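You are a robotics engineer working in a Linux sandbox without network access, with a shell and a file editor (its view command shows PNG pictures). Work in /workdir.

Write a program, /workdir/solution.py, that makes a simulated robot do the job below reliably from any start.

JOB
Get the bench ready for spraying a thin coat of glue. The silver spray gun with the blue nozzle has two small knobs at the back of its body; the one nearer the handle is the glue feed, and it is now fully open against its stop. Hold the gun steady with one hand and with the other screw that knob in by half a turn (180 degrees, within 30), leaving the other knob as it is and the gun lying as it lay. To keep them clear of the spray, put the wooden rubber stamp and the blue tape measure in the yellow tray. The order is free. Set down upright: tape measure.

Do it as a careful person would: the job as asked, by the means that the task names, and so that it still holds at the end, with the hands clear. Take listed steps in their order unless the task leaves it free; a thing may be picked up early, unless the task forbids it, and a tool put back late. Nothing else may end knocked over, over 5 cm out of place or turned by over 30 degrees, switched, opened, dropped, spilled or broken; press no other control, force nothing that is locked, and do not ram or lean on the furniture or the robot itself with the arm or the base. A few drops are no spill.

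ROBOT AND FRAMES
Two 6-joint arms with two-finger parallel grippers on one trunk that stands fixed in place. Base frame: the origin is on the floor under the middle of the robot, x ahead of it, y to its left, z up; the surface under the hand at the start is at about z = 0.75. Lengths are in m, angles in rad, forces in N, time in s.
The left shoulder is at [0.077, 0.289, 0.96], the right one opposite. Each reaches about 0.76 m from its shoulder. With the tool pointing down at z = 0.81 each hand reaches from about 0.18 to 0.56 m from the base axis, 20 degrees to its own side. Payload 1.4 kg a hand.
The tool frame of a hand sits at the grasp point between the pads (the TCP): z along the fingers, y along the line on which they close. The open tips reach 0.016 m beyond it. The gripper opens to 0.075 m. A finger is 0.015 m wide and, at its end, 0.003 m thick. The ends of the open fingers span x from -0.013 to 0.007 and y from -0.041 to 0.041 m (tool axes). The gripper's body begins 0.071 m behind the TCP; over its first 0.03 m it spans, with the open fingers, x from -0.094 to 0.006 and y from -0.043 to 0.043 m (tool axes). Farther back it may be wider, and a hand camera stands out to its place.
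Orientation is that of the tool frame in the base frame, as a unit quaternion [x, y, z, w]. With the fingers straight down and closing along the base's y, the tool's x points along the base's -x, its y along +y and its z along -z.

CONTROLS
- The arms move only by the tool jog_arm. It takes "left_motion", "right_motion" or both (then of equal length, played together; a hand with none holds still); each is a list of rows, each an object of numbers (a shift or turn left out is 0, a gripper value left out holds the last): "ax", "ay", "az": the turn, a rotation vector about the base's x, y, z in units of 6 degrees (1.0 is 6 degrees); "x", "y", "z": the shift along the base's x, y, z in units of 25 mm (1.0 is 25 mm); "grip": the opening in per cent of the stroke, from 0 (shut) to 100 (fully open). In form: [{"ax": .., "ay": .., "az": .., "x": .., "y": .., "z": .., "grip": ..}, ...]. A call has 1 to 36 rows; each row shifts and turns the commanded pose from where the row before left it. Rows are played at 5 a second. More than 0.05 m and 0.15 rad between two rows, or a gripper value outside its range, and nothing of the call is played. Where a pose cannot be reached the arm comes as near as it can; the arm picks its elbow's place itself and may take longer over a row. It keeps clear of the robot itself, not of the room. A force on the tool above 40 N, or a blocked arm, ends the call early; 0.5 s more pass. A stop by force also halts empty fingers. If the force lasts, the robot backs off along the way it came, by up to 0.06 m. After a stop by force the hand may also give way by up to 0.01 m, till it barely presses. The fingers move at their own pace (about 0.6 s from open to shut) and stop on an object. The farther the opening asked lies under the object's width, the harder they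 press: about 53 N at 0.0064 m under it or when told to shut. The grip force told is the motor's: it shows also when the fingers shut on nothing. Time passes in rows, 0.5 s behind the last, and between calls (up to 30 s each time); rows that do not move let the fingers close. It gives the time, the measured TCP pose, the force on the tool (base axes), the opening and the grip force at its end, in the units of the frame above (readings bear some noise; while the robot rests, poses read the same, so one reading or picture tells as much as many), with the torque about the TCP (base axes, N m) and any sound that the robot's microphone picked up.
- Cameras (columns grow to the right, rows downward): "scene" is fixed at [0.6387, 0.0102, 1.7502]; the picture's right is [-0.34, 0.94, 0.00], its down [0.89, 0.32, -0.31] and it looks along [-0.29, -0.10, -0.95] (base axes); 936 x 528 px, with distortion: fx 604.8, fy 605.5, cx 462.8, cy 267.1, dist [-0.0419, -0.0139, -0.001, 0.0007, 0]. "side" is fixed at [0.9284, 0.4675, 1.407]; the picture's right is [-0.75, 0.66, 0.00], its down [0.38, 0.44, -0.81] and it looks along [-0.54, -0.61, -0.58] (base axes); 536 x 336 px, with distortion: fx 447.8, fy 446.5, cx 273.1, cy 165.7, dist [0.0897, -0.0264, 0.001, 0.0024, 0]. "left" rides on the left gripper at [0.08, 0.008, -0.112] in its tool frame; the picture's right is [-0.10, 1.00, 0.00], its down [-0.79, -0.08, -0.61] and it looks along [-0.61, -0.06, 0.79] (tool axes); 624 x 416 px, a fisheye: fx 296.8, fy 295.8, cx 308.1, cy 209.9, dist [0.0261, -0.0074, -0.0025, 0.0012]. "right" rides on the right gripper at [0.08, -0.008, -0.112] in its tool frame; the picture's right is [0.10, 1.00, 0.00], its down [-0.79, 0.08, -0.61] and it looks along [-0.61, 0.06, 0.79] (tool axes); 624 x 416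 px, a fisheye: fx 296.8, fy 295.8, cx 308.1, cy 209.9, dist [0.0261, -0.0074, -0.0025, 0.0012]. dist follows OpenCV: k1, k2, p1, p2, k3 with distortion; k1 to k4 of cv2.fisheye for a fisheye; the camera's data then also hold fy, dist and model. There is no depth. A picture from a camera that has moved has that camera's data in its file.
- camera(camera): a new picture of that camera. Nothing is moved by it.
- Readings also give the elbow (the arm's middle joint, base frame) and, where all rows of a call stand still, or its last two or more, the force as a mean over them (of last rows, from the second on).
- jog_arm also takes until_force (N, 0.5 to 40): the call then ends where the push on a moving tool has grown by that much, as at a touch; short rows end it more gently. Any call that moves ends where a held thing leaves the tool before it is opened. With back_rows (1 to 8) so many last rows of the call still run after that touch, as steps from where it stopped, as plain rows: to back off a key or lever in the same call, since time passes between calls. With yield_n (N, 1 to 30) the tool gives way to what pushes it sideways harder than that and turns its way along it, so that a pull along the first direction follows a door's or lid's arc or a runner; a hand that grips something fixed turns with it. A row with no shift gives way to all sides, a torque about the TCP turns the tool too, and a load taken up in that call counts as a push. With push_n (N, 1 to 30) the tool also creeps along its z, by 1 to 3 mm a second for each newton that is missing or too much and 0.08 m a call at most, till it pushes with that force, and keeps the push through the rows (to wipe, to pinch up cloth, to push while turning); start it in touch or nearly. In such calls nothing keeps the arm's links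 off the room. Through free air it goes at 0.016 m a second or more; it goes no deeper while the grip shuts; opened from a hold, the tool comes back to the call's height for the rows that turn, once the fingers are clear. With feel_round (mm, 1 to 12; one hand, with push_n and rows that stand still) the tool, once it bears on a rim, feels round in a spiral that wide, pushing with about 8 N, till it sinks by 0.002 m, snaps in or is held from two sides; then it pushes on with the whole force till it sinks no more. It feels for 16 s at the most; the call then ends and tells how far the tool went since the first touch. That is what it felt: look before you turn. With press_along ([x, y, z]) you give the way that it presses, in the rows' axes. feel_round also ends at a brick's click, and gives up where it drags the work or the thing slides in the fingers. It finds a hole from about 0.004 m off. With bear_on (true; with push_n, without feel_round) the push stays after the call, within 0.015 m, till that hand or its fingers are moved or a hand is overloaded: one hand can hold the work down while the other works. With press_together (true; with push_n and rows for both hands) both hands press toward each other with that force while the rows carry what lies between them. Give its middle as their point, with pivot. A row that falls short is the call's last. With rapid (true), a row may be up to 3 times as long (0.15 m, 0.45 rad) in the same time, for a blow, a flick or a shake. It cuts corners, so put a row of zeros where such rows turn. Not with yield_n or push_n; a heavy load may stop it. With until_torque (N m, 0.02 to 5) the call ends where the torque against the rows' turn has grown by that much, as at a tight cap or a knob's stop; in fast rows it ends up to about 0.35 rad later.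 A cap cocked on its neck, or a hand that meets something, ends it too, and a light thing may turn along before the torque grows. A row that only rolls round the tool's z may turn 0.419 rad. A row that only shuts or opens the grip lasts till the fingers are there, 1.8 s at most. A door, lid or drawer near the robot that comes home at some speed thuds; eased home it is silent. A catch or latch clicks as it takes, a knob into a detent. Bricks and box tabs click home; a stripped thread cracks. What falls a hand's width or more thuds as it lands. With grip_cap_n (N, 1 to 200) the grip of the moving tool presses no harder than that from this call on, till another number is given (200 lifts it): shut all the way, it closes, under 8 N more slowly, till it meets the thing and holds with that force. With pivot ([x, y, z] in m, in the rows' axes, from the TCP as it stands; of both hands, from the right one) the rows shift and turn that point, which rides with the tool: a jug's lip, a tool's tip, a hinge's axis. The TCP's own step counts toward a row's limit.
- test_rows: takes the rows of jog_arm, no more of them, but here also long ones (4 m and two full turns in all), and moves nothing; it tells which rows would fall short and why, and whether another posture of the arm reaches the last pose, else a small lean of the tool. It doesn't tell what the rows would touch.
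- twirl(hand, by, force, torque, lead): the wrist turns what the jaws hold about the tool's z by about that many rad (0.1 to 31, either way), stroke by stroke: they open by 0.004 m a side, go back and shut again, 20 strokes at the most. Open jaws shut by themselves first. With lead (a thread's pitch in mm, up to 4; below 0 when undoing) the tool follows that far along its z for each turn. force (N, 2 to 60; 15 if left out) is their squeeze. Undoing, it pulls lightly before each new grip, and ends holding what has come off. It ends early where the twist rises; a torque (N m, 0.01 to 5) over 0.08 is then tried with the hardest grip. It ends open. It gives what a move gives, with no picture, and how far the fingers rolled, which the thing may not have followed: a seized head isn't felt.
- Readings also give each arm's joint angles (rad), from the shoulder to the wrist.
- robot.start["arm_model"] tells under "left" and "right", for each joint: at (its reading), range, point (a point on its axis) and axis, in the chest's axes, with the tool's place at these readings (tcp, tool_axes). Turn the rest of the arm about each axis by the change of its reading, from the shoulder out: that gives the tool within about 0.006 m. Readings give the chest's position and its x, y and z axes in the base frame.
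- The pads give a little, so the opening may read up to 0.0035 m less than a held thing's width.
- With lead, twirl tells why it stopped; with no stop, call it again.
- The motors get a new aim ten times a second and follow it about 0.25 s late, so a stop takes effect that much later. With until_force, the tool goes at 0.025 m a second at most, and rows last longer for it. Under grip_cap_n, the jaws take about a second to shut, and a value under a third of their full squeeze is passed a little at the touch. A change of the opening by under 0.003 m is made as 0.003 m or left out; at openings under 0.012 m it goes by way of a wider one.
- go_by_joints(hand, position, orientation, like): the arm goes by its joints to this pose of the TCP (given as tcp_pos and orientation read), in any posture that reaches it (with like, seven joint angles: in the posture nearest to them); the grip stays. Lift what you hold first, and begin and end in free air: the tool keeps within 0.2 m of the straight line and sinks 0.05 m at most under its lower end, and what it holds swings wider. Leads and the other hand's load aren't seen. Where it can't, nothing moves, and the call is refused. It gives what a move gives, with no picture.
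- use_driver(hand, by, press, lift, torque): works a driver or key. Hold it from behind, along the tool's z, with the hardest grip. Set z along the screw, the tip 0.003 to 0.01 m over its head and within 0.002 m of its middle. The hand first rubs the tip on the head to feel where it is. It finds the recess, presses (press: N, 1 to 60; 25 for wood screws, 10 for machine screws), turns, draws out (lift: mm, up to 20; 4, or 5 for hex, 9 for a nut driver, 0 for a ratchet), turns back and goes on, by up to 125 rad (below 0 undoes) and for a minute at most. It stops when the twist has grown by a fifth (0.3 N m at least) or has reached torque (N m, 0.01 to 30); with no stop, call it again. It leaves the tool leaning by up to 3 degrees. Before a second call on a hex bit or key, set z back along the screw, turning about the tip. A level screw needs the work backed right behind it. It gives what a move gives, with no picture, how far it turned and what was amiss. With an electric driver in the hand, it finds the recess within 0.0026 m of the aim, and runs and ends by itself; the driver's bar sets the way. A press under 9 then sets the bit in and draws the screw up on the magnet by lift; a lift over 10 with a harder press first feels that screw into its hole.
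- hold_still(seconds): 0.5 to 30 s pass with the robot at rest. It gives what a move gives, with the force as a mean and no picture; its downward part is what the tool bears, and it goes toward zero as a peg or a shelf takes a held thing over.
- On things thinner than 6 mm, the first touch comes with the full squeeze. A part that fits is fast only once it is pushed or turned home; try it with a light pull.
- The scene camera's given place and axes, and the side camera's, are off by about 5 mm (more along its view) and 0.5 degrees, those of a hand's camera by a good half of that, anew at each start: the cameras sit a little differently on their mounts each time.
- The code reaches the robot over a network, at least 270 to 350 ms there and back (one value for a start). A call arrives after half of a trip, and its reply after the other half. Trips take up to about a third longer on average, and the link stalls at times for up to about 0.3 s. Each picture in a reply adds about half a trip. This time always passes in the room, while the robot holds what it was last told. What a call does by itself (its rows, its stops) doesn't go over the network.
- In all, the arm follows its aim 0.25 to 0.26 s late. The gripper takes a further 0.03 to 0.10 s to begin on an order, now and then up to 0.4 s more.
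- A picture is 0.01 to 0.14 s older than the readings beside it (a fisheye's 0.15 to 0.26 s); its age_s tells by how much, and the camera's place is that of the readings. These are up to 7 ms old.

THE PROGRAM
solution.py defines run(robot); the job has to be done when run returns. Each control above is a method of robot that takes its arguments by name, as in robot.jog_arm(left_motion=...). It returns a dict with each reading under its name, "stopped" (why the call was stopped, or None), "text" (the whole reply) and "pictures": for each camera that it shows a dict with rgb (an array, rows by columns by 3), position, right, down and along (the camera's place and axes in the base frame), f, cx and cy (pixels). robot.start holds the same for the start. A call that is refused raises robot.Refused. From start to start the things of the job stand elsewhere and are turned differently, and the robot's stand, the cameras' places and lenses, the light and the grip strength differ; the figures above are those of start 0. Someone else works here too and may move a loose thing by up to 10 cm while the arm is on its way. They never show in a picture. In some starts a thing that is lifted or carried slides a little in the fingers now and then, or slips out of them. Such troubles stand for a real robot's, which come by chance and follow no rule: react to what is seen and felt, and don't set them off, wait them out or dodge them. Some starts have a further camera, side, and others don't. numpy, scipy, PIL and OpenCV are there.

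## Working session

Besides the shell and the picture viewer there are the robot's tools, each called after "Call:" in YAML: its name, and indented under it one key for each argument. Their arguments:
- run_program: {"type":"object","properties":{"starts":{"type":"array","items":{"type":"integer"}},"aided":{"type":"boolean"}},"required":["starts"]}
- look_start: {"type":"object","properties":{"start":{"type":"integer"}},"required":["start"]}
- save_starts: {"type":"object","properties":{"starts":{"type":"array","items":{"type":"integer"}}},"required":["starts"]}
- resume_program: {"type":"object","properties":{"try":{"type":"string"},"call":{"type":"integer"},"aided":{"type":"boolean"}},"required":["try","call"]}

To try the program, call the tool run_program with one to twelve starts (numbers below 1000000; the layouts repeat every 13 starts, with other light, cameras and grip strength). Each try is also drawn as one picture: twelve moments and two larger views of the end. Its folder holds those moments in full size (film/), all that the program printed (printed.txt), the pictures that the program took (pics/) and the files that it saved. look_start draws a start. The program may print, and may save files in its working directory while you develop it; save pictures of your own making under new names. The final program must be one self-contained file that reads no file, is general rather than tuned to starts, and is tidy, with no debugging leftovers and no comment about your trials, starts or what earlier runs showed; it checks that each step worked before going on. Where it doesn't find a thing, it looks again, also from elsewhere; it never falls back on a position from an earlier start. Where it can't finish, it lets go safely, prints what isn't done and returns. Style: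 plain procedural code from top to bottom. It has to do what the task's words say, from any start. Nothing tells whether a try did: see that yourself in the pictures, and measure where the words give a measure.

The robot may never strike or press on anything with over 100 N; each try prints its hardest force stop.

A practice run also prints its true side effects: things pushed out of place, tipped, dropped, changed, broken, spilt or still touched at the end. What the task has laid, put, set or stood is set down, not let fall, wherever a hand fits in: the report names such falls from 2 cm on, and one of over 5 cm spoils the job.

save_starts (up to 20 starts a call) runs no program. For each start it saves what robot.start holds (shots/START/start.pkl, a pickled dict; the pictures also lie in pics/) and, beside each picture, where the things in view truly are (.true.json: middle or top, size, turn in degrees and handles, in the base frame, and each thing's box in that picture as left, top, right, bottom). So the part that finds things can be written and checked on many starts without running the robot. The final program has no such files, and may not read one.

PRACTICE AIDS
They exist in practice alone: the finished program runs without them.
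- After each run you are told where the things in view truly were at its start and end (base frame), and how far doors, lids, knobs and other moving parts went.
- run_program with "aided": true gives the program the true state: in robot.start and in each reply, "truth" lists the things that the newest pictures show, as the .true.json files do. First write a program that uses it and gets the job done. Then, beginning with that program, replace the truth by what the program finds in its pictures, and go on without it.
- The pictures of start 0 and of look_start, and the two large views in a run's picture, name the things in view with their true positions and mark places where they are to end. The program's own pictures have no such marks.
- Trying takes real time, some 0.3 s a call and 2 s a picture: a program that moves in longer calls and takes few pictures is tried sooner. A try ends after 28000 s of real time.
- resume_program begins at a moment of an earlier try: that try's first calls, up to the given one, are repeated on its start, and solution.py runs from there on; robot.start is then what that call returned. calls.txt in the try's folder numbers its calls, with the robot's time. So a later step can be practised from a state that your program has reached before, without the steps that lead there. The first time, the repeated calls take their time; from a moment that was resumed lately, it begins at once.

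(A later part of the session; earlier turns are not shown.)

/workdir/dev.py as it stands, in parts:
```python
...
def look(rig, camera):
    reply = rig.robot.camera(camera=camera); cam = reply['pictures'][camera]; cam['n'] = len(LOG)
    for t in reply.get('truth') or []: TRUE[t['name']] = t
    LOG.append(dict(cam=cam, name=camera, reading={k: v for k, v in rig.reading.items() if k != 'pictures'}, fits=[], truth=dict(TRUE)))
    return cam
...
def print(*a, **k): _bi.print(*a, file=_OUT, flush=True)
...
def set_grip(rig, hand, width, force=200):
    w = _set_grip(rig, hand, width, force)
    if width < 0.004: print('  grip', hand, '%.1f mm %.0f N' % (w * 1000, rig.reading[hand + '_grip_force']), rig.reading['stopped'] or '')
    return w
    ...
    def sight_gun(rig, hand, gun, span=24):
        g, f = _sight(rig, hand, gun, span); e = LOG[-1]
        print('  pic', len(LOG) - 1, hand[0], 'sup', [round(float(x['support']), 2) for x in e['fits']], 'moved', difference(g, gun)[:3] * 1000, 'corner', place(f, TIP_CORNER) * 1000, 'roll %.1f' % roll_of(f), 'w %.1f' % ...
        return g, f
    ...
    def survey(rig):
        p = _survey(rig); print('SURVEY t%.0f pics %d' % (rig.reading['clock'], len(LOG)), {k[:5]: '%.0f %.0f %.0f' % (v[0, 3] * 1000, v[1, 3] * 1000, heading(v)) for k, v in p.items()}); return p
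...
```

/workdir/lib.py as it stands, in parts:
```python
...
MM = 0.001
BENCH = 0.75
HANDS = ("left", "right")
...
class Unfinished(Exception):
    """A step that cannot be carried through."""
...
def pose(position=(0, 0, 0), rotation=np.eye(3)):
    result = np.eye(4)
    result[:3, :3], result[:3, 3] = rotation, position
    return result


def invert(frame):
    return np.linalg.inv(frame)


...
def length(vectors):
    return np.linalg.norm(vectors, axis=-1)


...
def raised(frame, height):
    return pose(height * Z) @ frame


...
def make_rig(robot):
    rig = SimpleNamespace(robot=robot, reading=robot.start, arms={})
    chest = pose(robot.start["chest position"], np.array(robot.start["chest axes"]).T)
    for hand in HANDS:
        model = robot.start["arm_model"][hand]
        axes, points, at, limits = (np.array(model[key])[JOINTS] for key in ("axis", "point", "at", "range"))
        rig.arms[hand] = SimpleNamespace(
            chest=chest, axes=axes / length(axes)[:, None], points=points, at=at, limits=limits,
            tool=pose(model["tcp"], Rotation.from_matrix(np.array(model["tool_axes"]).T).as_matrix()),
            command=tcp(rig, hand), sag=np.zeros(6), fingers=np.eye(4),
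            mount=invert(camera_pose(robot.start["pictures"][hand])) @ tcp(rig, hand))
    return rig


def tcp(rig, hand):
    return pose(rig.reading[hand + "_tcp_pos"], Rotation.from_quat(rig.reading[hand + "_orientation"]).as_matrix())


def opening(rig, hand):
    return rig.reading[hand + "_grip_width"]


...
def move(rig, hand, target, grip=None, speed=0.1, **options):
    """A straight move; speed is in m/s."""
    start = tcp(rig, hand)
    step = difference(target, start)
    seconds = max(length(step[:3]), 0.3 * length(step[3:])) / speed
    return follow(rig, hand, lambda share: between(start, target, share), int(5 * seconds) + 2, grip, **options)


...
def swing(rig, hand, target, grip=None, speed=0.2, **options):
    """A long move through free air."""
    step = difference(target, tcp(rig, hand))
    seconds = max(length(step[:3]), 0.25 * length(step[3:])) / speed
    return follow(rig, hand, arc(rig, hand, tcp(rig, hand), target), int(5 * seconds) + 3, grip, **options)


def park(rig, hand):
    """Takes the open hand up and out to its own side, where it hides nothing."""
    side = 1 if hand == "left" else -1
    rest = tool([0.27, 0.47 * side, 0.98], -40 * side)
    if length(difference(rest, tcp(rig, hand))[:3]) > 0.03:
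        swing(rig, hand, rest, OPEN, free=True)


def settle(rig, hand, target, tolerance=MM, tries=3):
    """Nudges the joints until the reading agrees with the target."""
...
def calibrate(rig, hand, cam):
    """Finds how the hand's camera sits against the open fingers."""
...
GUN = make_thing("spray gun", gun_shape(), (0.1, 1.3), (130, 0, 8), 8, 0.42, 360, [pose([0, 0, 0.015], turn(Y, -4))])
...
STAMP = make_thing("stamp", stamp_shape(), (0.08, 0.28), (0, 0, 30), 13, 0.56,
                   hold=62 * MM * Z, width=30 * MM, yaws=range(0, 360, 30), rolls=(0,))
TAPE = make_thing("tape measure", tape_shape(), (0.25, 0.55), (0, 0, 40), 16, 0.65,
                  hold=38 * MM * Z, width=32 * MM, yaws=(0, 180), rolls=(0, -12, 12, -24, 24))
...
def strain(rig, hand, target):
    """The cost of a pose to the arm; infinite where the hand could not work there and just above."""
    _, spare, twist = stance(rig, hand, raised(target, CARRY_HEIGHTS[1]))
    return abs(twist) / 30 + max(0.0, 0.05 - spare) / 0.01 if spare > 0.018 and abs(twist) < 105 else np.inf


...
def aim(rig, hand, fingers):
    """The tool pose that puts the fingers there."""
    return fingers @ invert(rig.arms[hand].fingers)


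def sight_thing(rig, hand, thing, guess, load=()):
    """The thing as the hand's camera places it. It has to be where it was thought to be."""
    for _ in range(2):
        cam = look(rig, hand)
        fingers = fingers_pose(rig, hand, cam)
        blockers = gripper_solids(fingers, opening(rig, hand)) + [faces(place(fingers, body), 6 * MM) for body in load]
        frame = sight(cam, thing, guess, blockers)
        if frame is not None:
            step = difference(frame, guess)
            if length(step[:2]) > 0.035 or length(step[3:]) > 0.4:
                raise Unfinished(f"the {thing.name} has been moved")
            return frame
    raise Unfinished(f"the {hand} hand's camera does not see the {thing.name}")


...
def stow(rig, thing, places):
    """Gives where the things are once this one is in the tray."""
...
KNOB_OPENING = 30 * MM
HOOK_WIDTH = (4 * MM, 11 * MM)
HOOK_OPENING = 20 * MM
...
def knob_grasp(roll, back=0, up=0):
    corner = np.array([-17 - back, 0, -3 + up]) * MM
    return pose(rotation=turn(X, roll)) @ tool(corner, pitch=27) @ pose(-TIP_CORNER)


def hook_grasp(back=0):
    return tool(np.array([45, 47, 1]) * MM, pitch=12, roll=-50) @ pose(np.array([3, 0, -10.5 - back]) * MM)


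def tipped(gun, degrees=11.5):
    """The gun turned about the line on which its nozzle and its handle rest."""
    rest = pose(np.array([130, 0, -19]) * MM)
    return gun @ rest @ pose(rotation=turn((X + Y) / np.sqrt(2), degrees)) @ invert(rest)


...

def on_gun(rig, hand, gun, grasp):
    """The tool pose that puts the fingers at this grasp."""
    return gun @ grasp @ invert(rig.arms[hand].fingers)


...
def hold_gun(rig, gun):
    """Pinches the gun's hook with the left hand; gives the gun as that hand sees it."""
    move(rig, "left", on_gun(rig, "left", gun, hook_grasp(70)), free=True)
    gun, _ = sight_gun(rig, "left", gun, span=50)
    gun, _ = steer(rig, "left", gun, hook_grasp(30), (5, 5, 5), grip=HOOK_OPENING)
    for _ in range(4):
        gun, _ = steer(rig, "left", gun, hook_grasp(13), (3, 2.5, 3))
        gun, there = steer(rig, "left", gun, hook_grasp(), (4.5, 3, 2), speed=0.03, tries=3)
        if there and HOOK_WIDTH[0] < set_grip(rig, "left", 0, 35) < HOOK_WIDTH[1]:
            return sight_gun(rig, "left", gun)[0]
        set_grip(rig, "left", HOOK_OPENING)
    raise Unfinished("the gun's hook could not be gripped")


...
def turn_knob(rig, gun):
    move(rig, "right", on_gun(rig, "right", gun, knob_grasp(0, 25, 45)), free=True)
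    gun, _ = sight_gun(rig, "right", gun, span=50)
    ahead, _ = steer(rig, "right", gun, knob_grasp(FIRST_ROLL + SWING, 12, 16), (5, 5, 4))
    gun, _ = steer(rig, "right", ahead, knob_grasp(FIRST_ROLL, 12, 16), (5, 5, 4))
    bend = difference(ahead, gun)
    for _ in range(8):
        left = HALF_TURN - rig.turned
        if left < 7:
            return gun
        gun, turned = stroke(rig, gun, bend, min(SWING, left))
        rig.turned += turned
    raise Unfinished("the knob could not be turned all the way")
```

```bash
cd /workdir && python3 - <<'E'
s=open('src/f_stow.py').read()
s=s.replace("length(step[:2]) > 0.035","length(step[:2]) > 0.055")
s=s.replace("max(0.0, 0.05 - spare) / 0.01","max(0.0, 0.06 - spare) / 0.005")
open('src/f_stow.py','w').write(s)
g=open('src/g_knob.py').read()
g=g.replace('''def on_gun(rig, hand, gun, grasp):
    """The tool pose that puts the fingers at this grasp."""
    return gun @ grasp @ invert(rig.arms[hand].fingers)
''','''def on_gun(rig, hand, gun, grasp):
    return aim(rig, hand, gun @ grasp)
''')
g=g.replace('''    move(rig, "left", on_gun(rig, "left", gun, hook_grasp(70)), free=True)
    gun, _ = sight_gun(rig, "left", gun, span=50)
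''','''    swing(rig, "left", raised(on_gun(rig, "left", gun, hook_grasp(60)), 0.09), free=True)
    gun, _ = sight_gun(rig, "left", gun, span=50)
    move(rig, "left", on_gun(rig, "left", gun, hook_grasp(60)), free=True)
    gun, _ = sight_gun(rig, "left", gun, span=50)
''')
g=g.replace('''        if there and HOOK_WIDTH[0] < set_grip(rig, "left", 0, 35) < HOOK_WIDTH[1]:
            return sight_gun(rig, "left", gun)[0]
''','''        if there and HOOK_WIDTH[0] < set_grip(rig, "left", 0, 35) < HOOK_WIDTH[1]:
            return gun
''')
g=g.replace('''    move(rig, "right", on_gun(rig, "right", gun, knob_grasp(0, 25, 45)), free=True)
    gun, _ = sight_gun(rig, "right", gun, span=50)
''','''    for up in (110, 50):
        swing(rig, "right", on_gun(rig, "right", gun, knob_grasp(0, 25, up)), free=True)
        gun, _ = sight_gun(rig, "right", gun, span=50)
''')
g=g.replace('''            return gun
        gun, turned = stroke''','''            return
        if not HOOK_WIDTH[0] < opening(rig, "left") < HOOK_WIDTH[1]:
            raise Unfinished("the gun has slipped from the left hand")
        gun, turned = stroke''')
g+='''

def back_off(rig, hand, *shifts):
    for shift in shifts:
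        move(rig, hand, pose(shift) @ tcp(rig, hand), speed=0.06)
    park(rig, hand)


def work_knob(rig, gun):
    """One go at the knob. However it ends, the gun is laid back and both hands are taken away."""
    try:
        seen = hold_gun(rig, gun)
        lying = tcp(rig, "left")
        try:
            lifted = tipped(seen) @ invert(seen) @ lying
            move(rig, "left", lifted, speed=0.02)
            settle(rig, "left", lifted, 1.5 * MM)
            turn_knob(rig, tipped(gun))
        finally:
            if tcp(rig, "right")[2, 3] < BENCH + 0.15:
                set_grip(rig, "right", max(KNOB_OPENING, opening(rig, "right")))
                back_off(rig, "right", -0.012 * gun[:3, 0] + 0.01 * Z, 0.11 * Z)
            park(rig, "right")
            move(rig, "left", lying, speed=0.02)
            settle(rig, "left", lying, 1.5 * MM)
    finally:
        set_grip(rig, "left", max(HOOK_OPENING, opening(rig, "left")))
        back_off(rig, "left", -0.04 * tcp(rig, "left")[:3, 2], 0.11 * Z)


def set_glue_feed(rig, places):
    for _ in range(4):
        if GUN.name in places:
            try:
                work_knob(rig, places[GUN.name])
                return
            except Unfinished as trouble:
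                print(f"Looking again: {trouble}.")
        places = survey(rig)
    raise Unfinished(f"the glue feed is screwed in by only {rig.turned:.0f} degrees")
'''
open('src/g_knob.py','w').write(g)
d=open('src/d_motion.py').read()
d=d.replace("reading=robot.start, arms={})","reading=robot.start, arms={}, turned=0.0)")
open('src/d_motion.py','w').write(d)
E
cat > src/h_run.py <<'E'


# ---------------------------------------------------------------------- the job

def run(robot):
    rig = make_rig(robot)
    for hand in HANDS:
        park(rig, hand)
        calibrate(rig, hand, look(rig, hand))
    places = survey(rig)
    for thing in (TAPE, STAMP):
        places = stow(rig, thing, places)
    set_glue_feed(rig, places)
    survey(rig)
E
cat src/[a-z]_*.py > lib.py; cat src/[a-z]_*.py dev.py > solution.py; python3 -c "import solution"
```

```text
(no output)
```

Call:
run_program:
  starts: [46,52,56,57,50,51]

```text
start 46: the program ran to its end; ended at 418 s after 189 calls; force stops 0; side effects: none; picture: runs/017_start46/film.png
truly, at the start (base frame, m): glue spray gun middle [0.618, -0.128, 0.771], turned 21.0 degrees; glue flow knob middle [0.527, -0.111, 0.765], turned to 360.0 degrees (shut 0.0, open 360.0); check stamp middle [0.307, -0.232, 0.789], turned -124.0 degrees; pad tray top [0.314, -0.051, 0.754], turned -145.0 degrees; tape measure middle [0.469, 0.133, 0.783], turned 50.0 degrees; heel pad tray middle [0.314, -0.051, 0.77], turned -145.0 degrees; spray width knob middle [0.527, -0.088, 0.765], turned to 180.0 degrees (shut 0.0, open 180.0); spray gun trigger middle [0.624, -0.126, 0.771], turned to -0.0 degrees (shut 0.0, open 16.0)
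truly, at the end (base frame, m): glue spray gun middle [0.617, -0.129, 0.771], turned 22.0 degrees; glue flow knob middle [0.526, -0.114, 0.765], turned to 186.1 degrees (shut 0.0, open 360.0); check stamp middle [0.323, -0.043, 0.793], turned -70.0 degrees; pad tray top [0.314, -0.051, 0.754], turned -145.0 degrees; tape measure middle [0.28, -0.08, 0.787], turned -55.0 degrees; blue air hose middle [0.591, -0.649, 0.797]; blue crate lid middle [0.658, -0.495, 0.757], turned -90.0 degrees
truly, parts that move: glue flow knob turns from 0 (shut) to 360 (open) degrees: 360 at the start, 186.1 to 360 on the way, 186.1 at the end; spray width knob turns from 0 (shut) to 180 (open) degrees: 180 at the start, 180 to 180 on the way, 180 at the end; spray gun trigger turns from 0 (shut) to 16 (open) degrees: -0 at the start, -0 to -0 on the way, -0 at the end

start 52: the program ran to its end; ended at 367 s after 163 calls; force stops 0; side effects: none; picture: runs/017_start52/film.png
truly, at the start (base frame, m): glue spray gun middle [0.618, -0.128, 0.771], turned 21.0 degrees; glue flow knob middle [0.527, -0.111, 0.765], turned to 360.0 degrees (shut 0.0, open 360.0); check stamp middle [0.349, -0.141, 0.789], turned -112.0 degrees; pad tray top [0.372, 0.037, 0.754], turned 174.0 degrees; tape measure middle [0.448, 0.185, 0.783], turned 161.0 degrees; heel pad tray middle [0.372, 0.037, 0.77], turned 174.0 degrees; blue air hose middle [0.591, -0.649, 0.797]; spray width knob middle [0.527, -0.088, 0.765], turned to 180.0 degrees (shut 0.0, open 180.0); blue crate lid middle [0.658, -0.495, 0.757], turned -90.0 degrees; woven sack of foam blanks middle [0.708, -0.491, 0.824], turned -89.0 degrees; spray gun trigger middle [0.624, -0.126, 0.771], turned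 to -0.0 degrees (shut 0.0, open 16.0); medium foam insole middle [0.696, 0.176, 0.755], turned -179.0 degrees; medium foam insole middle [0.7, 0.179, 0.758], turned -180.0 degrees
truly, at the end (base frame, m): glue spray gun middle [0.619, -0.129, 0.771], turned 21.0 degrees; glue flow knob middle [0.529, -0.113, 0.765], turned to 181.7 degrees (shut 0.0, open 360.0); check stamp middle [0.308, 0.016, 0.793], turned -64.0 degrees; pad tray top [0.372, 0.037, 0.754], turned 174.0 degrees; tape measure middle [0.374, 0.041, 0.787], turned 114.0 degrees; blue air hose middle [0.591, -0.649, 0.797]; blue crate lid middle [0.658, -0.495, 0.757], turned -90.0 degrees
truly, parts that move: glue flow knob turns from 0 (shut) to 360 (open) degrees: 360 at the start, 181.7 to 360 on the way, 181.7 at the end; spray width knob turns from 0 (shut) to 180 (open) degrees: 180 at the start, 180 to 180 on the way, 180 at the end; spray gun trigger turns from 0 (shut) to 16 (open) degrees: -0 at the start, -0 to -0 on the way, -0 at the end

start 56: the program ran to its end; ended at 331 s after 142 calls; force stops 0; side effects: none; picture: runs/017_start56/film.png
truly, at the start (base frame, m): glue spray gun middle [0.668, -0.078, 0.771], turned 21.0 degrees; glue flow knob middle [0.577, -0.061, 0.765], turned to 360.0 degrees (shut 0.0, open 360.0); check stamp middle [0.39, -0.214, 0.789], turned 159.0 degrees; pad tray top [0.339, 0.103, 0.754], turned -24.0 degrees; tape measure middle [0.508, 0.202, 0.783], turned -60.0 degrees; heel pad tray middle [0.339, 0.103, 0.77], turned -24.0 degrees; spray width knob middle [0.577, -0.039, 0.765], turned to 180.0 degrees (shut 0.0, open 180.0); medium foam insole middle [0.746, 0.226, 0.755], turned -179.0 degrees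; medium foam insole middle [0.75, 0.229, 0.758], turned -180.0 degrees; spray gun trigger middle [0.674, -0.076, 0.771], turned to -0.0 degrees (shut 0.0, open 16.0)
truly, at the end (base frame, m): glue spray gun middle [0.67, -0.08, 0.771], turned 21.0 degrees; glue flow knob middle [0.58, -0.063, 0.765], turned to 184.6 degrees (shut 0.0, open 360.0); check stamp middle [0.296, 0.127, 0.793], turned -112.0 degrees; pad tray top [0.339, 0.103, 0.754], turned -24.0 degrees; tape measure middle [0.381, 0.086, 0.787], turned -24.0 degrees; blue air hose middle [0.641, -0.598, 0.797]; heel pad tray middle [0.339, 0.103, 0.77], turned -24.0 degrees
truly, parts that move: glue flow knob turns from 0 (shut) to 360 (open) degrees: 360 at the start, 184.6 to 360 on the way, 184.6 at the end; spray width knob turns from 0 (shut) to 180 (open) degrees: 180 at the start, 180 to 180 on the way, 180 at the end; spray gun trigger turns from 0 (shut) to 16 (open) degrees: -0 at the start, -0 to -0 on the way, -0 at the end

start 57: the program ran to its end; ended at 341 s after 151 calls; force stops 0; side effects: none; picture: runs/017_start57/film.png
truly, at the start (base frame, m): glue spray gun middle [0.618, -0.078, 0.771], turned 21.0 degrees; glue flow knob middle [0.527, -0.061, 0.765], turned to 360.0 degrees (shut 0.0, open 360.0); check stamp middle [0.397, -0.08, 0.789], turned 10.0 degrees; pad tray top [0.266, 0.05, 0.754], turned 85.0 degrees; tape measure middle [0.449, 0.045, 0.783], turned -128.0 degrees; heel pad tray middle [0.266, 0.05, 0.77], turned 85.0 degrees; spray width knob middle [0.527, -0.038, 0.765], turned to 180.0 degrees (shut 0.0, open 180.0); spray gun trigger middle [0.624, -0.076, 0.771], turned to -0.0 degrees (shut 0.0, open 16.0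); medium foam insole middle [0.696, 0.226, 0.755], turned -179.0 degrees; medium foam insole middle [0.7, 0.229, 0.758], turned -180.0 degrees
truly, at the end (base frame, m): glue spray gun middle [0.617, -0.079, 0.771], turned 22.0 degrees; glue flow knob middle [0.526, -0.065, 0.765], turned to 182.7 degrees (shut 0.0, open 360.0); check stamp middle [0.261, 0.006, 0.793], turned 25.0 degrees; pad tray top [0.266, 0.05, 0.754], turned 85.0 degrees; tape measure middle [0.27, 0.092, 0.787], turned -5.0 degrees; blue air hose middle [0.591, -0.599, 0.797]; blue crate lid middle [0.658, -0.445, 0.757], turned -90.0 degrees
truly, parts that move: glue flow knob turns from 0 (shut) to 360 (open) degrees: 360 at the start, 182.7 to 360 on the way, 182.7 at the end; spray width knob turns from 0 (shut) to 180 (open) degrees: 180 at the start, 180 to 180 on the way, 180 at the end; spray gun trigger turns from 0 (shut) to 16 (open) degrees: -0 at the start, -0 to -0 on the way, -0 at the end

start 50: the program ran to its end; ended at 424 s after 190 calls; force stops 0; side effects: none; picture: runs/017_start50/film.png
truly, at the start (base frame, m): glue spray gun middle [0.618, -0.128, 0.771], turned 21.0 degrees; glue flow knob middle [0.527, -0.111, 0.765], turned to 360.0 degrees (shut 0.0, open 360.0); check stamp middle [0.263, -0.006, 0.789], turned -21.0 degrees; pad tray top [0.294, 0.151, 0.754], turned 79.0 degrees; tape measure middle [0.431, 0.155, 0.783], turned -47.0 degrees; heel pad tray middle [0.294, 0.151, 0.77], turned 79.0 degrees; spray width knob middle [0.527, -0.088, 0.765], turned to 180.0 degrees (shut 0.0, open 180.0); blue air hose middle [0.591, -0.649, 0.797]; blue crate lid middle [0.658, -0.495, 0.757], turned -90.0 degrees
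truly, at the end (base frame, m): glue spray gun middle [0.62, -0.133, 0.771], turned 22.0 degrees; glue flow knob middle [0.529, -0.118, 0.765], turned to 180.9 degrees (shut 0.0, open 360.0); check stamp middle [0.286, 0.112, 0.793], turned 21.0 degrees; pad tray top [0.294, 0.151, 0.754], turned 79.0 degrees; tape measure middle [0.299, 0.191, 0.787], turned -11.0 degrees; heel pad tray middle [0.294, 0.151, 0.77], turned 79.0 degrees; blue air hose middle [0.591, -0.648, 0.797]
truly, parts that move: glue flow knob turns from 0 (shut) to 360 (open) degrees: 360 at the start, 180.9 to 360 on the way, 180.9 at the end; spray width knob turns from 0 (shut) to 180 (open) degrees: 180 at the start, 180 to 180 on the way, 180 at the end; spray gun trigger turns from 0 (shut) to 16 (open) degrees: -0 at the start, -0 to -0 on the way, -0 at the end

start 51: the program ran to its end; ended at 315 s after 145 calls; force stops 0; side effects: none; picture: runs/017_start51/film.png
truly, at the start (base frame, m): glue spray gun middle [0.618, -0.128, 0.771], turned 21.0 degrees; glue flow knob middle [0.527, -0.111, 0.765], turned to 360.0 degrees (shut 0.0, open 360.0); check stamp middle [0.423, -0.204, 0.789], turned 151.0 degrees; pad tray top [0.299, 0.151, 0.754], turned -41.0 degrees; tape measure middle [0.397, -0.03, 0.783], turned 32.0 degrees; heel pad tray middle [0.299, 0.151, 0.77], turned -41.0 degrees; spray width knob middle [0.527, -0.088, 0.765], turned to 180.0 degrees (shut 0.0, open 180.0); spray gun trigger middle [0.624, -0.126, 0.771], turned to -0.0 degrees (shut 0.0, open 16.0); medium foam insole middle [0.696, 0.176, 0.755], turned -179.0 degrees; medium foam insole middle [0.7, 0.179, 0.758], turned -180.0 degrees
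truly, at the end (base frame, m): glue spray gun middle [0.618, -0.128, 0.771], turned 21.0 degrees; glue flow knob middle [0.527, -0.111, 0.765], turned to 360.0 degrees (shut 0.0, open 360.0); check stamp middle [0.423, -0.204, 0.789], turned 151.0 degrees; pad tray top [0.299, 0.151, 0.754], turned -41.0 degrees; tape measure middle [0.37, -0.039, 0.783], turned 41.0 degrees; heel pad tray middle [0.299, 0.151, 0.77], turned -41.0 degrees; blue air hose middle [0.591, -0.649, 0.797]; blue crate lid middle [0.658, -0.495, 0.757], turned -90.0 degrees
truly, parts that move: glue flow knob turns from 0 (shut) to 360 (open) degrees: 360 at the start, 360 to 360 on the way, 360 at the end; spray width knob turns from 0 (shut) to 180 (open) degrees: 180 at the start, 180 to 180 on the way, 180 at the end; spray gun trigger turns from 0 (shut) to 16 (open) degrees: -0 at the start, -0 to -0 on the way, -0 at the end
```

```bash
cd /workdir && ls && cat runs/017_start51/out.txt | head -100
```

```text
F.json
P.json
an1.py
an2.py
c1.py
c2.py
c3.py
dev.py
f1.py
f10.py
f11.py
f2.py
f3.py
f4.py
f5.py
f6.py
f7.py
f8.py
f9.py
fit0.py
geo.py
head0.py
ik1.py
kin.py
lib.py
out.txt
ov.py
p1.py
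pics
plot.py
runs
s2.py
sheet.py
shots
show.py
solution.py
src
start0
t1.py
t2.py
t3.py
t4.py
t5.py
t6.py
truth.py
v
views.pkl
views2.pkl
x1.py
x2.py
x3.py
x4.py
x5.py
  weak search 2 stamp ['0.40', '0.19', '0.19']
SURVEY t8 pics 4 {'spray': '535 -111 20', 'tray': '299 152 139', 'tape ': '406 -24 44', 'stamp': '409 -198 153'}
PLAN t8 tape measure right lean 24 spot [-30.0   0.0] -75
  pic 4 tape measure sup 0.73 sh 1.00 off [ -3.4  24.1   0.3] [  1.1   0.9  -9.6] z 11
  pic 5 tape measure sup 0.84 sh 1.00 off [ -2.3  -0.7  -0.9] [  4.0  -0.6   0.2] z 10
  pic 6 tape measure sup 0.78 sh 1.00 off [ -3.2  -3.2   0.8] [  5.7  -2.9  -0.2] z 11
  grip right 32.3 mm 55 N 
  pic 7 tray sup 0.66 sh 0.62 off [-37.5 119.0   2.4] [  0.3  -6.1  89.8] z -3
     in hand [  0.4   1.0   1.2] [ -2.6  -3.0  -0.3]
  set down: ended [ -1.8   0.3   0.1]
Looking again: the tray has been moved.
  weak search 8 stamp ['0.41', '0.16', '0.13']
SURVEY t66 pics 10 {'spray': '535 -111 20', 'tray': '299 152 139', 'tape ': '403 -22 42', 'stamp': '409 -199 153'}
PLAN t66 tape measure right lean 24 spot [-30.0   0.0] -75
  pic 10 tape measure sup 0.71 sh 1.00 off [ -4.9  26.6   0.9] [  3.3   2.6  -2.2] z 11
  pic 11 tape measure sup 0.86 sh 1.00 off [ -1.2  -2.1  -1.3] [  3.8  -0.3  -2.8] z 10
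  pic 12 tape measure sup 0.76 sh 0.99 off [ -1.6  -4.1   1.1] [  6.5  -4.1  -0.6] z 11
  grip right 32.1 mm 56 N 
  pic 13 tray sup 0.69 sh 0.61 off [-36.0 117.6   2.9] [  6.3   1.7 -89.7] z -2
     in hand [ -0.3   0.9   2.4] [ -1.7  -2.7   0.0]
  set down: ended [ -2.8  -1.3   0.3]
Looking again: the tray has been moved.
  weak search 14 stamp ['0.41', '0.16', '0.16']
SURVEY t120 pics 16 {'spray': '535 -111 20', 'tray': '299 151 139', 'tape ': '398 -22 42', 'stamp': '409 -199 153'}
PLAN t120 tape measure right lean 24 spot [-30.0   0.0] -75
  pic 16 tape measure sup 0.79 sh 1.00 off [ -3.6  27.4   1.3] [  6.8  -1.0  -1.3] z 12
  pic 17 tape measure sup 0.85 sh 1.00 off [ -3.0  -3.6  -2.3] [  2.1   1.6  -2.1] z 10
  pic 18 tape measure sup 0.77 sh 1.00 off [ -1.1  -3.1   1.5] [  5.9  -3.4  -0.9] z 11
  grip right 32.1 mm 56 N 
   t142 r 6 ask [ -0.0 -99.0 -99.0  99.0   0.0   0.0] short [  2.1   9.1  -9.7   9.1  -0.7   1.1] mm [ -0.6   0.9  -1.5] F [  0.4  -0.9  -2.7] stopped in row 8 (right hand): the held thing left the tool; the commanded pose is now the measured one 
Looking again: the tape measure is not in the fingers.
  weak search 19 stamp ['0.42', '0.22', '0.17']
SURVEY t150 pics 21 {'spray': '535 -111 20', 'tray': '299 152 139', 'tape ': '391 -26 42', 'stamp': '409 -199 154'}
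PLAN t150 tape measure right lean 24 spot [-30.0   0.0] -75
  pic 21 tape measure sup 0.80 sh 1.00 off [ -4.6  25.7   0.1] [  3.1   2.6  -0.9] z 11
  pic 22 tape measure sup 0.85 sh 1.00 off [ -1.4  -1.7  -1.2] [  3.7  -0.3  -1.7] z 10
  pic 23 tape measure sup 0.68 sh 1.00 off [ -2.8  -5.2   0.7] [  3.3   0.3  -0.2] z 10
  grip right 32.1 mm 56 N 
  pic 24 tray sup 0.62 sh 0.62 off [-38.2 120.7   1.5] [ -0.6  -6.3  89.7] z -4
     in hand [ -0.6   0.3   5.6] [  0.0  -3.7  -0.5]
  set down: ended [ -5.6  -3.6   3.0]
Looking again: the tray has been moved.
  weak search 25 stamp ['0.40', '0.20', '0.19']
SURVEY t202 pics 27 {'spray': '535 -111 20', 'tray': '299 152 139', 'tape ': '385 -29 43', 'stamp': '409 -199 154'}
PLAN t202 tape measure right lean 24 spot [-30.0   0.0] -75
  pic 27 tape measure sup 0.87 sh 1.00 off [ -3.2  25.7   1.5] [  6.2  -1.2  -0.2] z 12
  pic 28 tape measure sup 0.85 sh 1.00 off [ -3.7  -2.8  -2.5] [  2.0   1.6  -1.2] z 10
  pic 29 tape measure sup 0.73 sh 1.00 off [ -1.9  -4.6   0.3] [  3.1  -0.2  -1.2] z 10
  grip right 31.9 mm 55 N 
  pic 30 tray sup 0.65 sh 0.62 off [-37.2 118.7   2.2] [  6.5   1.7 -89.9] z -3
     in hand [ -0.8   0.2   6.3] [  0.1  -3.5  -0.5]
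  set down: ended [ -5.3  -3.2   9.0]
Looking again: the tray has been moved.
  weak search 31 stamp ['0.41', '0.19', '0.19']
SURVEY t258 pics 33 {'spray': '535 -111 20', 'tray': '300 152 139', 'tape ': '379 -31 43', 'stamp': '409 -199 153'}
PLAN t258 tape measure right lean 24 spot [-30.0   0.0] -75
  pic 33 tape measure sup 0.89 sh 1.00 off [ -3.4  23.9   0.1] [  1.5   1.7  -1.3] z 11
  pic 34 tape measure sup 0.85 sh 1.00 off [ -2.8  -2.0  -1.2] [  1.8   1.3   0.1] z 10
  pic 35 tape measure sup 0.80 sh 0.99 off [ -1.9  -2.8   1.3] [  5.9  -3.4  -1.0] z 11
  grip right 31.9 mm 56 N 
  pic 36 tray sup 0.57 sh 0.62 off [-37.4 123.1   0.7] [ -1.3  -9.5  84.8] z -3
     in hand [  0.8   0.6   2.7] [ -1.1  -3.0   0.4]
  set down: ended [ -0.8  -1.0   0.9]
Looking again: the tray has been moved.
  weak search 37 stamp ['0.39', '0.18', '0.17']
SURVEY t313 pics 39 {'spray': '535 -112 20', 'tray': '300 152 139', 'tape ': '377 -31 43', 'stamp': '204 -34 143'}
UNFINISHED the tape measure is not in the tray
```

```bash
cd /workdir && wc -l src/* dev.py && cat src/f_stow.py
```

```text
  147 src/a_geom.py
  150 src/b_shapes.py
  112 src/c_fit.py
  205 src/d_motion.py
  130 src/e_find.py
  216 src/f_stow.py
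  174 src/g_knob.py
   14 src/h_run.py
   85 dev.py
 1233 total


# ---------------------------------------------------------------------- putting a thing in the tray
# Grasps are poses of the fingers in the thing's frame, spots are poses of the thing in the tray's frame.

CONTACT = np.array([-8, 0, -5]) * MM
PICK_OPENING, RELEASE_OPENING = 64 * MM, 52 * MM
PICKING_HAND, RELEASING_HAND = hand_bulk(PICK_OPENING), hand_bulk(RELEASE_OPENING)
TRAY_FLOOR = 4 * MM
HOVER = 0.11
CARRY_HEIGHTS = (0.068, 0.11)


def grasp_on(thing, yaw, pitch, roll):
    return tool(thing.hold, yaw, pitch, roll) @ pose(-CONTACT)


def in_tray(frame, tray):
    return bool(np.all(abs(place(invert(tray), frame[:3, 3])[:2]) < [0.095, 0.065]))


def obstacles(places, *but):
    return [(thing.bulk, places[thing.name]) for thing in THINGS if thing.name in places and thing not in but]


def squeeze(room, wanted=22 * MM):
    """The cost of passing this near to something."""
    return max(0.0, wanted - room) / MM + (100 if room < 6 * MM else 0)


def strain(rig, hand, target):
    """The cost of a pose to the arm; infinite where the hand could not work there and just above."""
    _, spare, twist = stance(rig, hand, raised(target, CARRY_HEIGHTS[1]))
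    return abs(twist) / 30 + max(0.0, 0.06 - spare) / 0.005 if spare > 0.018 and abs(twist) < 105 else np.inf


def tray_spots(thing, places):
    """Spots with their cost, the best first: clear of the walls, of other things and of the work on the gun."""
    tray, others = places[TRAY.name], obstacles(places, thing)
    if GUN.name in places:
        others += [(PICKING_HAND, places[GUN.name] @ grasp) for grasp in (hook_grasp(), knob_grasp(FIRST_ROLL, 12))]
    spots = [standing((x * MM, y * MM), yaw, TRAY_FLOOR)
             for x, y, yaw in product(range(-60, 61, 10), (-24, -12, 0, 12, 24), range(0, 180, 15))]
    spots = np.array([spot for spot in spots if gap(thing.bulk, spot, [(TRAY.bulk, np.eye(4))]) > 8 * MM])
    costs = np.array([squeeze(gap(thing.bulk, tray @ spot, others)) + abs(spot[1, 3]) / 0.02 for spot in spots])
    if not any(in_tray(places[other.name], tray) for other in (TAPE, STAMP) if other.name in places):
        apart = length(spots[:, None, :2, 3] - spots[:, :2, 3])
        costs += (costs + np.maximum(0.1 - apart, 0) / 0.004).min(1)
    return [(costs[i] - costs.min(), spots[i] @ pose(rotation=turn(Z, flip))) for i in costs.argsort() for flip in (0, 180)
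            if costs[i] < 100]


def choose_spot(rig, hand, thing, grasp, spots, places, limit=100):
    best = None
    for cost, spot in spots:
        if cost >= limit:
            break
        target = places[TRAY.name] @ spot @ grasp
        cost += strain(rig, hand, target)
        if cost < limit:
            cost += squeeze(gap(RELEASING_HAND, target, obstacles(places, thing)), 18 * MM)
        if cost < limit and solve(rig, hand, raised(target, CARRY_HEIGHTS[1])) is not None:
            limit, best = cost, spot
    return limit, best


def plan(rig, thing, places):
    """Chooses the hand and the grasp with which the thing is best taken and set in the tray."""
    frame, spots, picks = places[thing.name], tray_spots(thing, places), []
    for hand, yaw, pitch, roll in product(HANDS, thing.yaws, (0, 12, 24, 36), thing.rolls):
        grasp = grasp_on(thing, yaw, pitch, roll)
        cost = strain(rig, hand, frame @ grasp) + pitch / 6 + abs(roll) / 2
        if cost < np.inf and solve(rig, hand, raised(frame @ grasp, HOVER)) is not None:
            cost += squeeze(gap(PICKING_HAND, frame @ grasp, obstacles(places, thing)))
            picks.append((cost, hand, grasp, grasp_on(thing, yaw, pitch, 0)))
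    least, best = 200, None
    for cost, hand, grasp, hold in sorted(picks, key=lambda pick: pick[0]):
        more, spot = choose_spot(rig, hand, thing, hold, spots, places, min(100, least - cost))
        if spot is not None:
            least, best = cost + more, SimpleNamespace(hand=hand, grasp=grasp, hold=hold, spot=spot)
    if best is None:
        raise Unfinished(f"neither hand can take the {thing.name} to the tray")
    return best


def aim(rig, hand, fingers):
    """The tool pose that puts the fingers there."""
    return fingers @ invert(rig.arms[hand].fingers)


def sight_thing(rig, hand, thing, guess, load=()):
    """The thing as the hand's camera places it. It has to be where it was thought to be."""
    for _ in range(2):
        cam = look(rig, hand)
        fingers = fingers_pose(rig, hand, cam)
        blockers = gripper_solids(fingers, opening(rig, hand)) + [faces(place(fingers, body), 6 * MM) for body in load]
        frame = sight(cam, thing, guess, blockers)
        if frame is not None:
            step = difference(frame, guess)
            if length(step[:2]) > 0.055 or length(step[3:]) > 0.4:
                raise Unfinished(f"the {thing.name} has been moved")
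            return frame
    raise Unfinished(f"the {hand} hand's camera does not see the {thing.name}")


def level(frame):
    return pose(frame[:3, 3], turn(Z, heading(frame)))


def over(rig, hand, target):
    """The target, at the height at which the hand is now."""
    return raised(target, tcp(rig, hand)[2, 3] - target[2, 3])


def lower(rig, hand, target, grip=None):
    """Lines up over the target and goes straight down to it."""
    settle(rig, hand, over(rig, hand, target), 3 * MM)
    if not move(rig, hand, target, grip, speed=0.06):
        raise Unfinished(f"the {hand} hand was stopped on its way down")


def holds(rig, hand, thing):
    return abs(opening(rig, hand) - thing.width) < 6 * MM and rig.reading[hand + "_grip_force"] > 10


def check_held(rig, hand, thing):
    if not holds(rig, hand, thing):
        raise Unfinished(f"the {thing.name} is not in the fingers")


def pick_up(rig, thing, frame, job):
    """Steers the fingers round the thing by sight and grips it."""
    hand = job.hand
    swing(rig, hand, raised(aim(rig, hand, frame @ job.grasp), HOVER), free=True)
    frame = level(sight_thing(rig, hand, thing, frame))
    move(rig, hand, raised(aim(rig, hand, frame @ job.grasp), 0.058), PICK_OPENING)
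    frame = level(sight_thing(rig, hand, thing, frame))
    lower(rig, hand, aim(rig, hand, frame @ job.grasp))
    target = aim(rig, hand, level(sight_thing(rig, hand, thing, frame)) @ job.grasp)
    if length(difference(target, tcp(rig, hand))[:3]) > 0.015:
        raise Unfinished(f"the {thing.name} is not between the fingers")
    settle(rig, hand, target, 1.5 * MM)
    set_grip(rig, hand, 0, 60)
    check_held(rig, hand, thing)


def carry(rig, thing, places, job, start, target):
    """Takes the held thing to above the target, as low as the things on the way allow."""
    hand, others = job.hand, obstacles(places, thing, TRAY)
    for height in CARRY_HEIGHTS:
        ends = [raised(frame, job.floor + height - frame[2, 3]) for frame in (start, target)]
        way = [arc(rig, hand, *ends)(share) for share in np.linspace(0, 1, 16)]
        if min(min(gap(RELEASING_HAND, frame, others), gap(thing.bulk, frame @ invert(job.hold), others))
               for frame in way) > 18 * MM:
            break
    move(rig, hand, ends[0], speed=0.08)
    check_held(rig, hand, thing)
    swing(rig, hand, ends[1], speed=0.15)
    check_held(rig, hand, thing)


def set_down(rig, hand, target):
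    """Lowers the load until the arm feels it stand, then opens the fingers."""
    for depth in (2, 9, 16, 23):
        goal = raised(target, -depth * MM)
        if not move(rig, hand, goal, speed=0.03) or tcp(rig, hand)[2, 3] - goal[2, 3] > 3.5 * MM:
            break
    move(rig, hand, tcp(rig, hand))
    set_grip(rig, hand, RELEASE_OPENING)


def put_in_tray(rig, thing, places, job):
    hand, tray = job.hand, places[TRAY.name]
    load = [place(invert(job.hold), body) for body in thing.shape.bodies]
    carry(rig, thing, places, job, tcp(rig, hand), aim(rig, hand, tray @ job.spot @ job.hold))
    tray = sight_thing(rig, hand, TRAY, tray, load)
    lower(rig, hand, raised(aim(rig, hand, tray @ job.spot @ job.hold), 0.018))
    tray = sight_thing(rig, hand, TRAY, tray, load)
    target = aim(rig, hand, tray @ job.spot @ job.hold)
    settle(rig, hand, raised(target, 0.014), 3 * MM)
    check_held(rig, hand, thing)
    set_down(rig, hand, target)


def fetch(rig, thing, places):
    """One try at taking the thing to the tray. If that fails with the thing in hand, it is put back."""
    job = plan(rig, thing, places)
    hand = job.hand
    try:
        pick_up(rig, thing, places[thing.name], job)
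        home = tcp(rig, hand)
        job.floor = home[2, 3]
        try:
            put_in_tray(rig, thing, places, job)
        finally:
            if holds(rig, hand, thing):
                carry(rig, thing, places, job, tcp(rig, hand), home)
                lower(rig, hand, raised(home, 0.014))
                set_down(rig, hand, home)
    finally:
        move(rig, hand, raised(tcp(rig, hand), max(0, BENCH + 0.14 - tcp(rig, hand)[2, 3])), speed=0.08)
        park(rig, hand)


def stow(rig, thing, places):
    """Gives where the things are once this one is in the tray."""
    for _ in range(6):
        if thing.name in places and TRAY.name in places:
            if in_tray(places[thing.name], places[TRAY.name]):
                return places
            try:
                fetch(rig, thing, places)
            except Unfinished as trouble:
                print(f"Looking again: {trouble}.")
        places = survey(rig)
    raise Unfinished(f"the {thing.name} is not in the tray")
```

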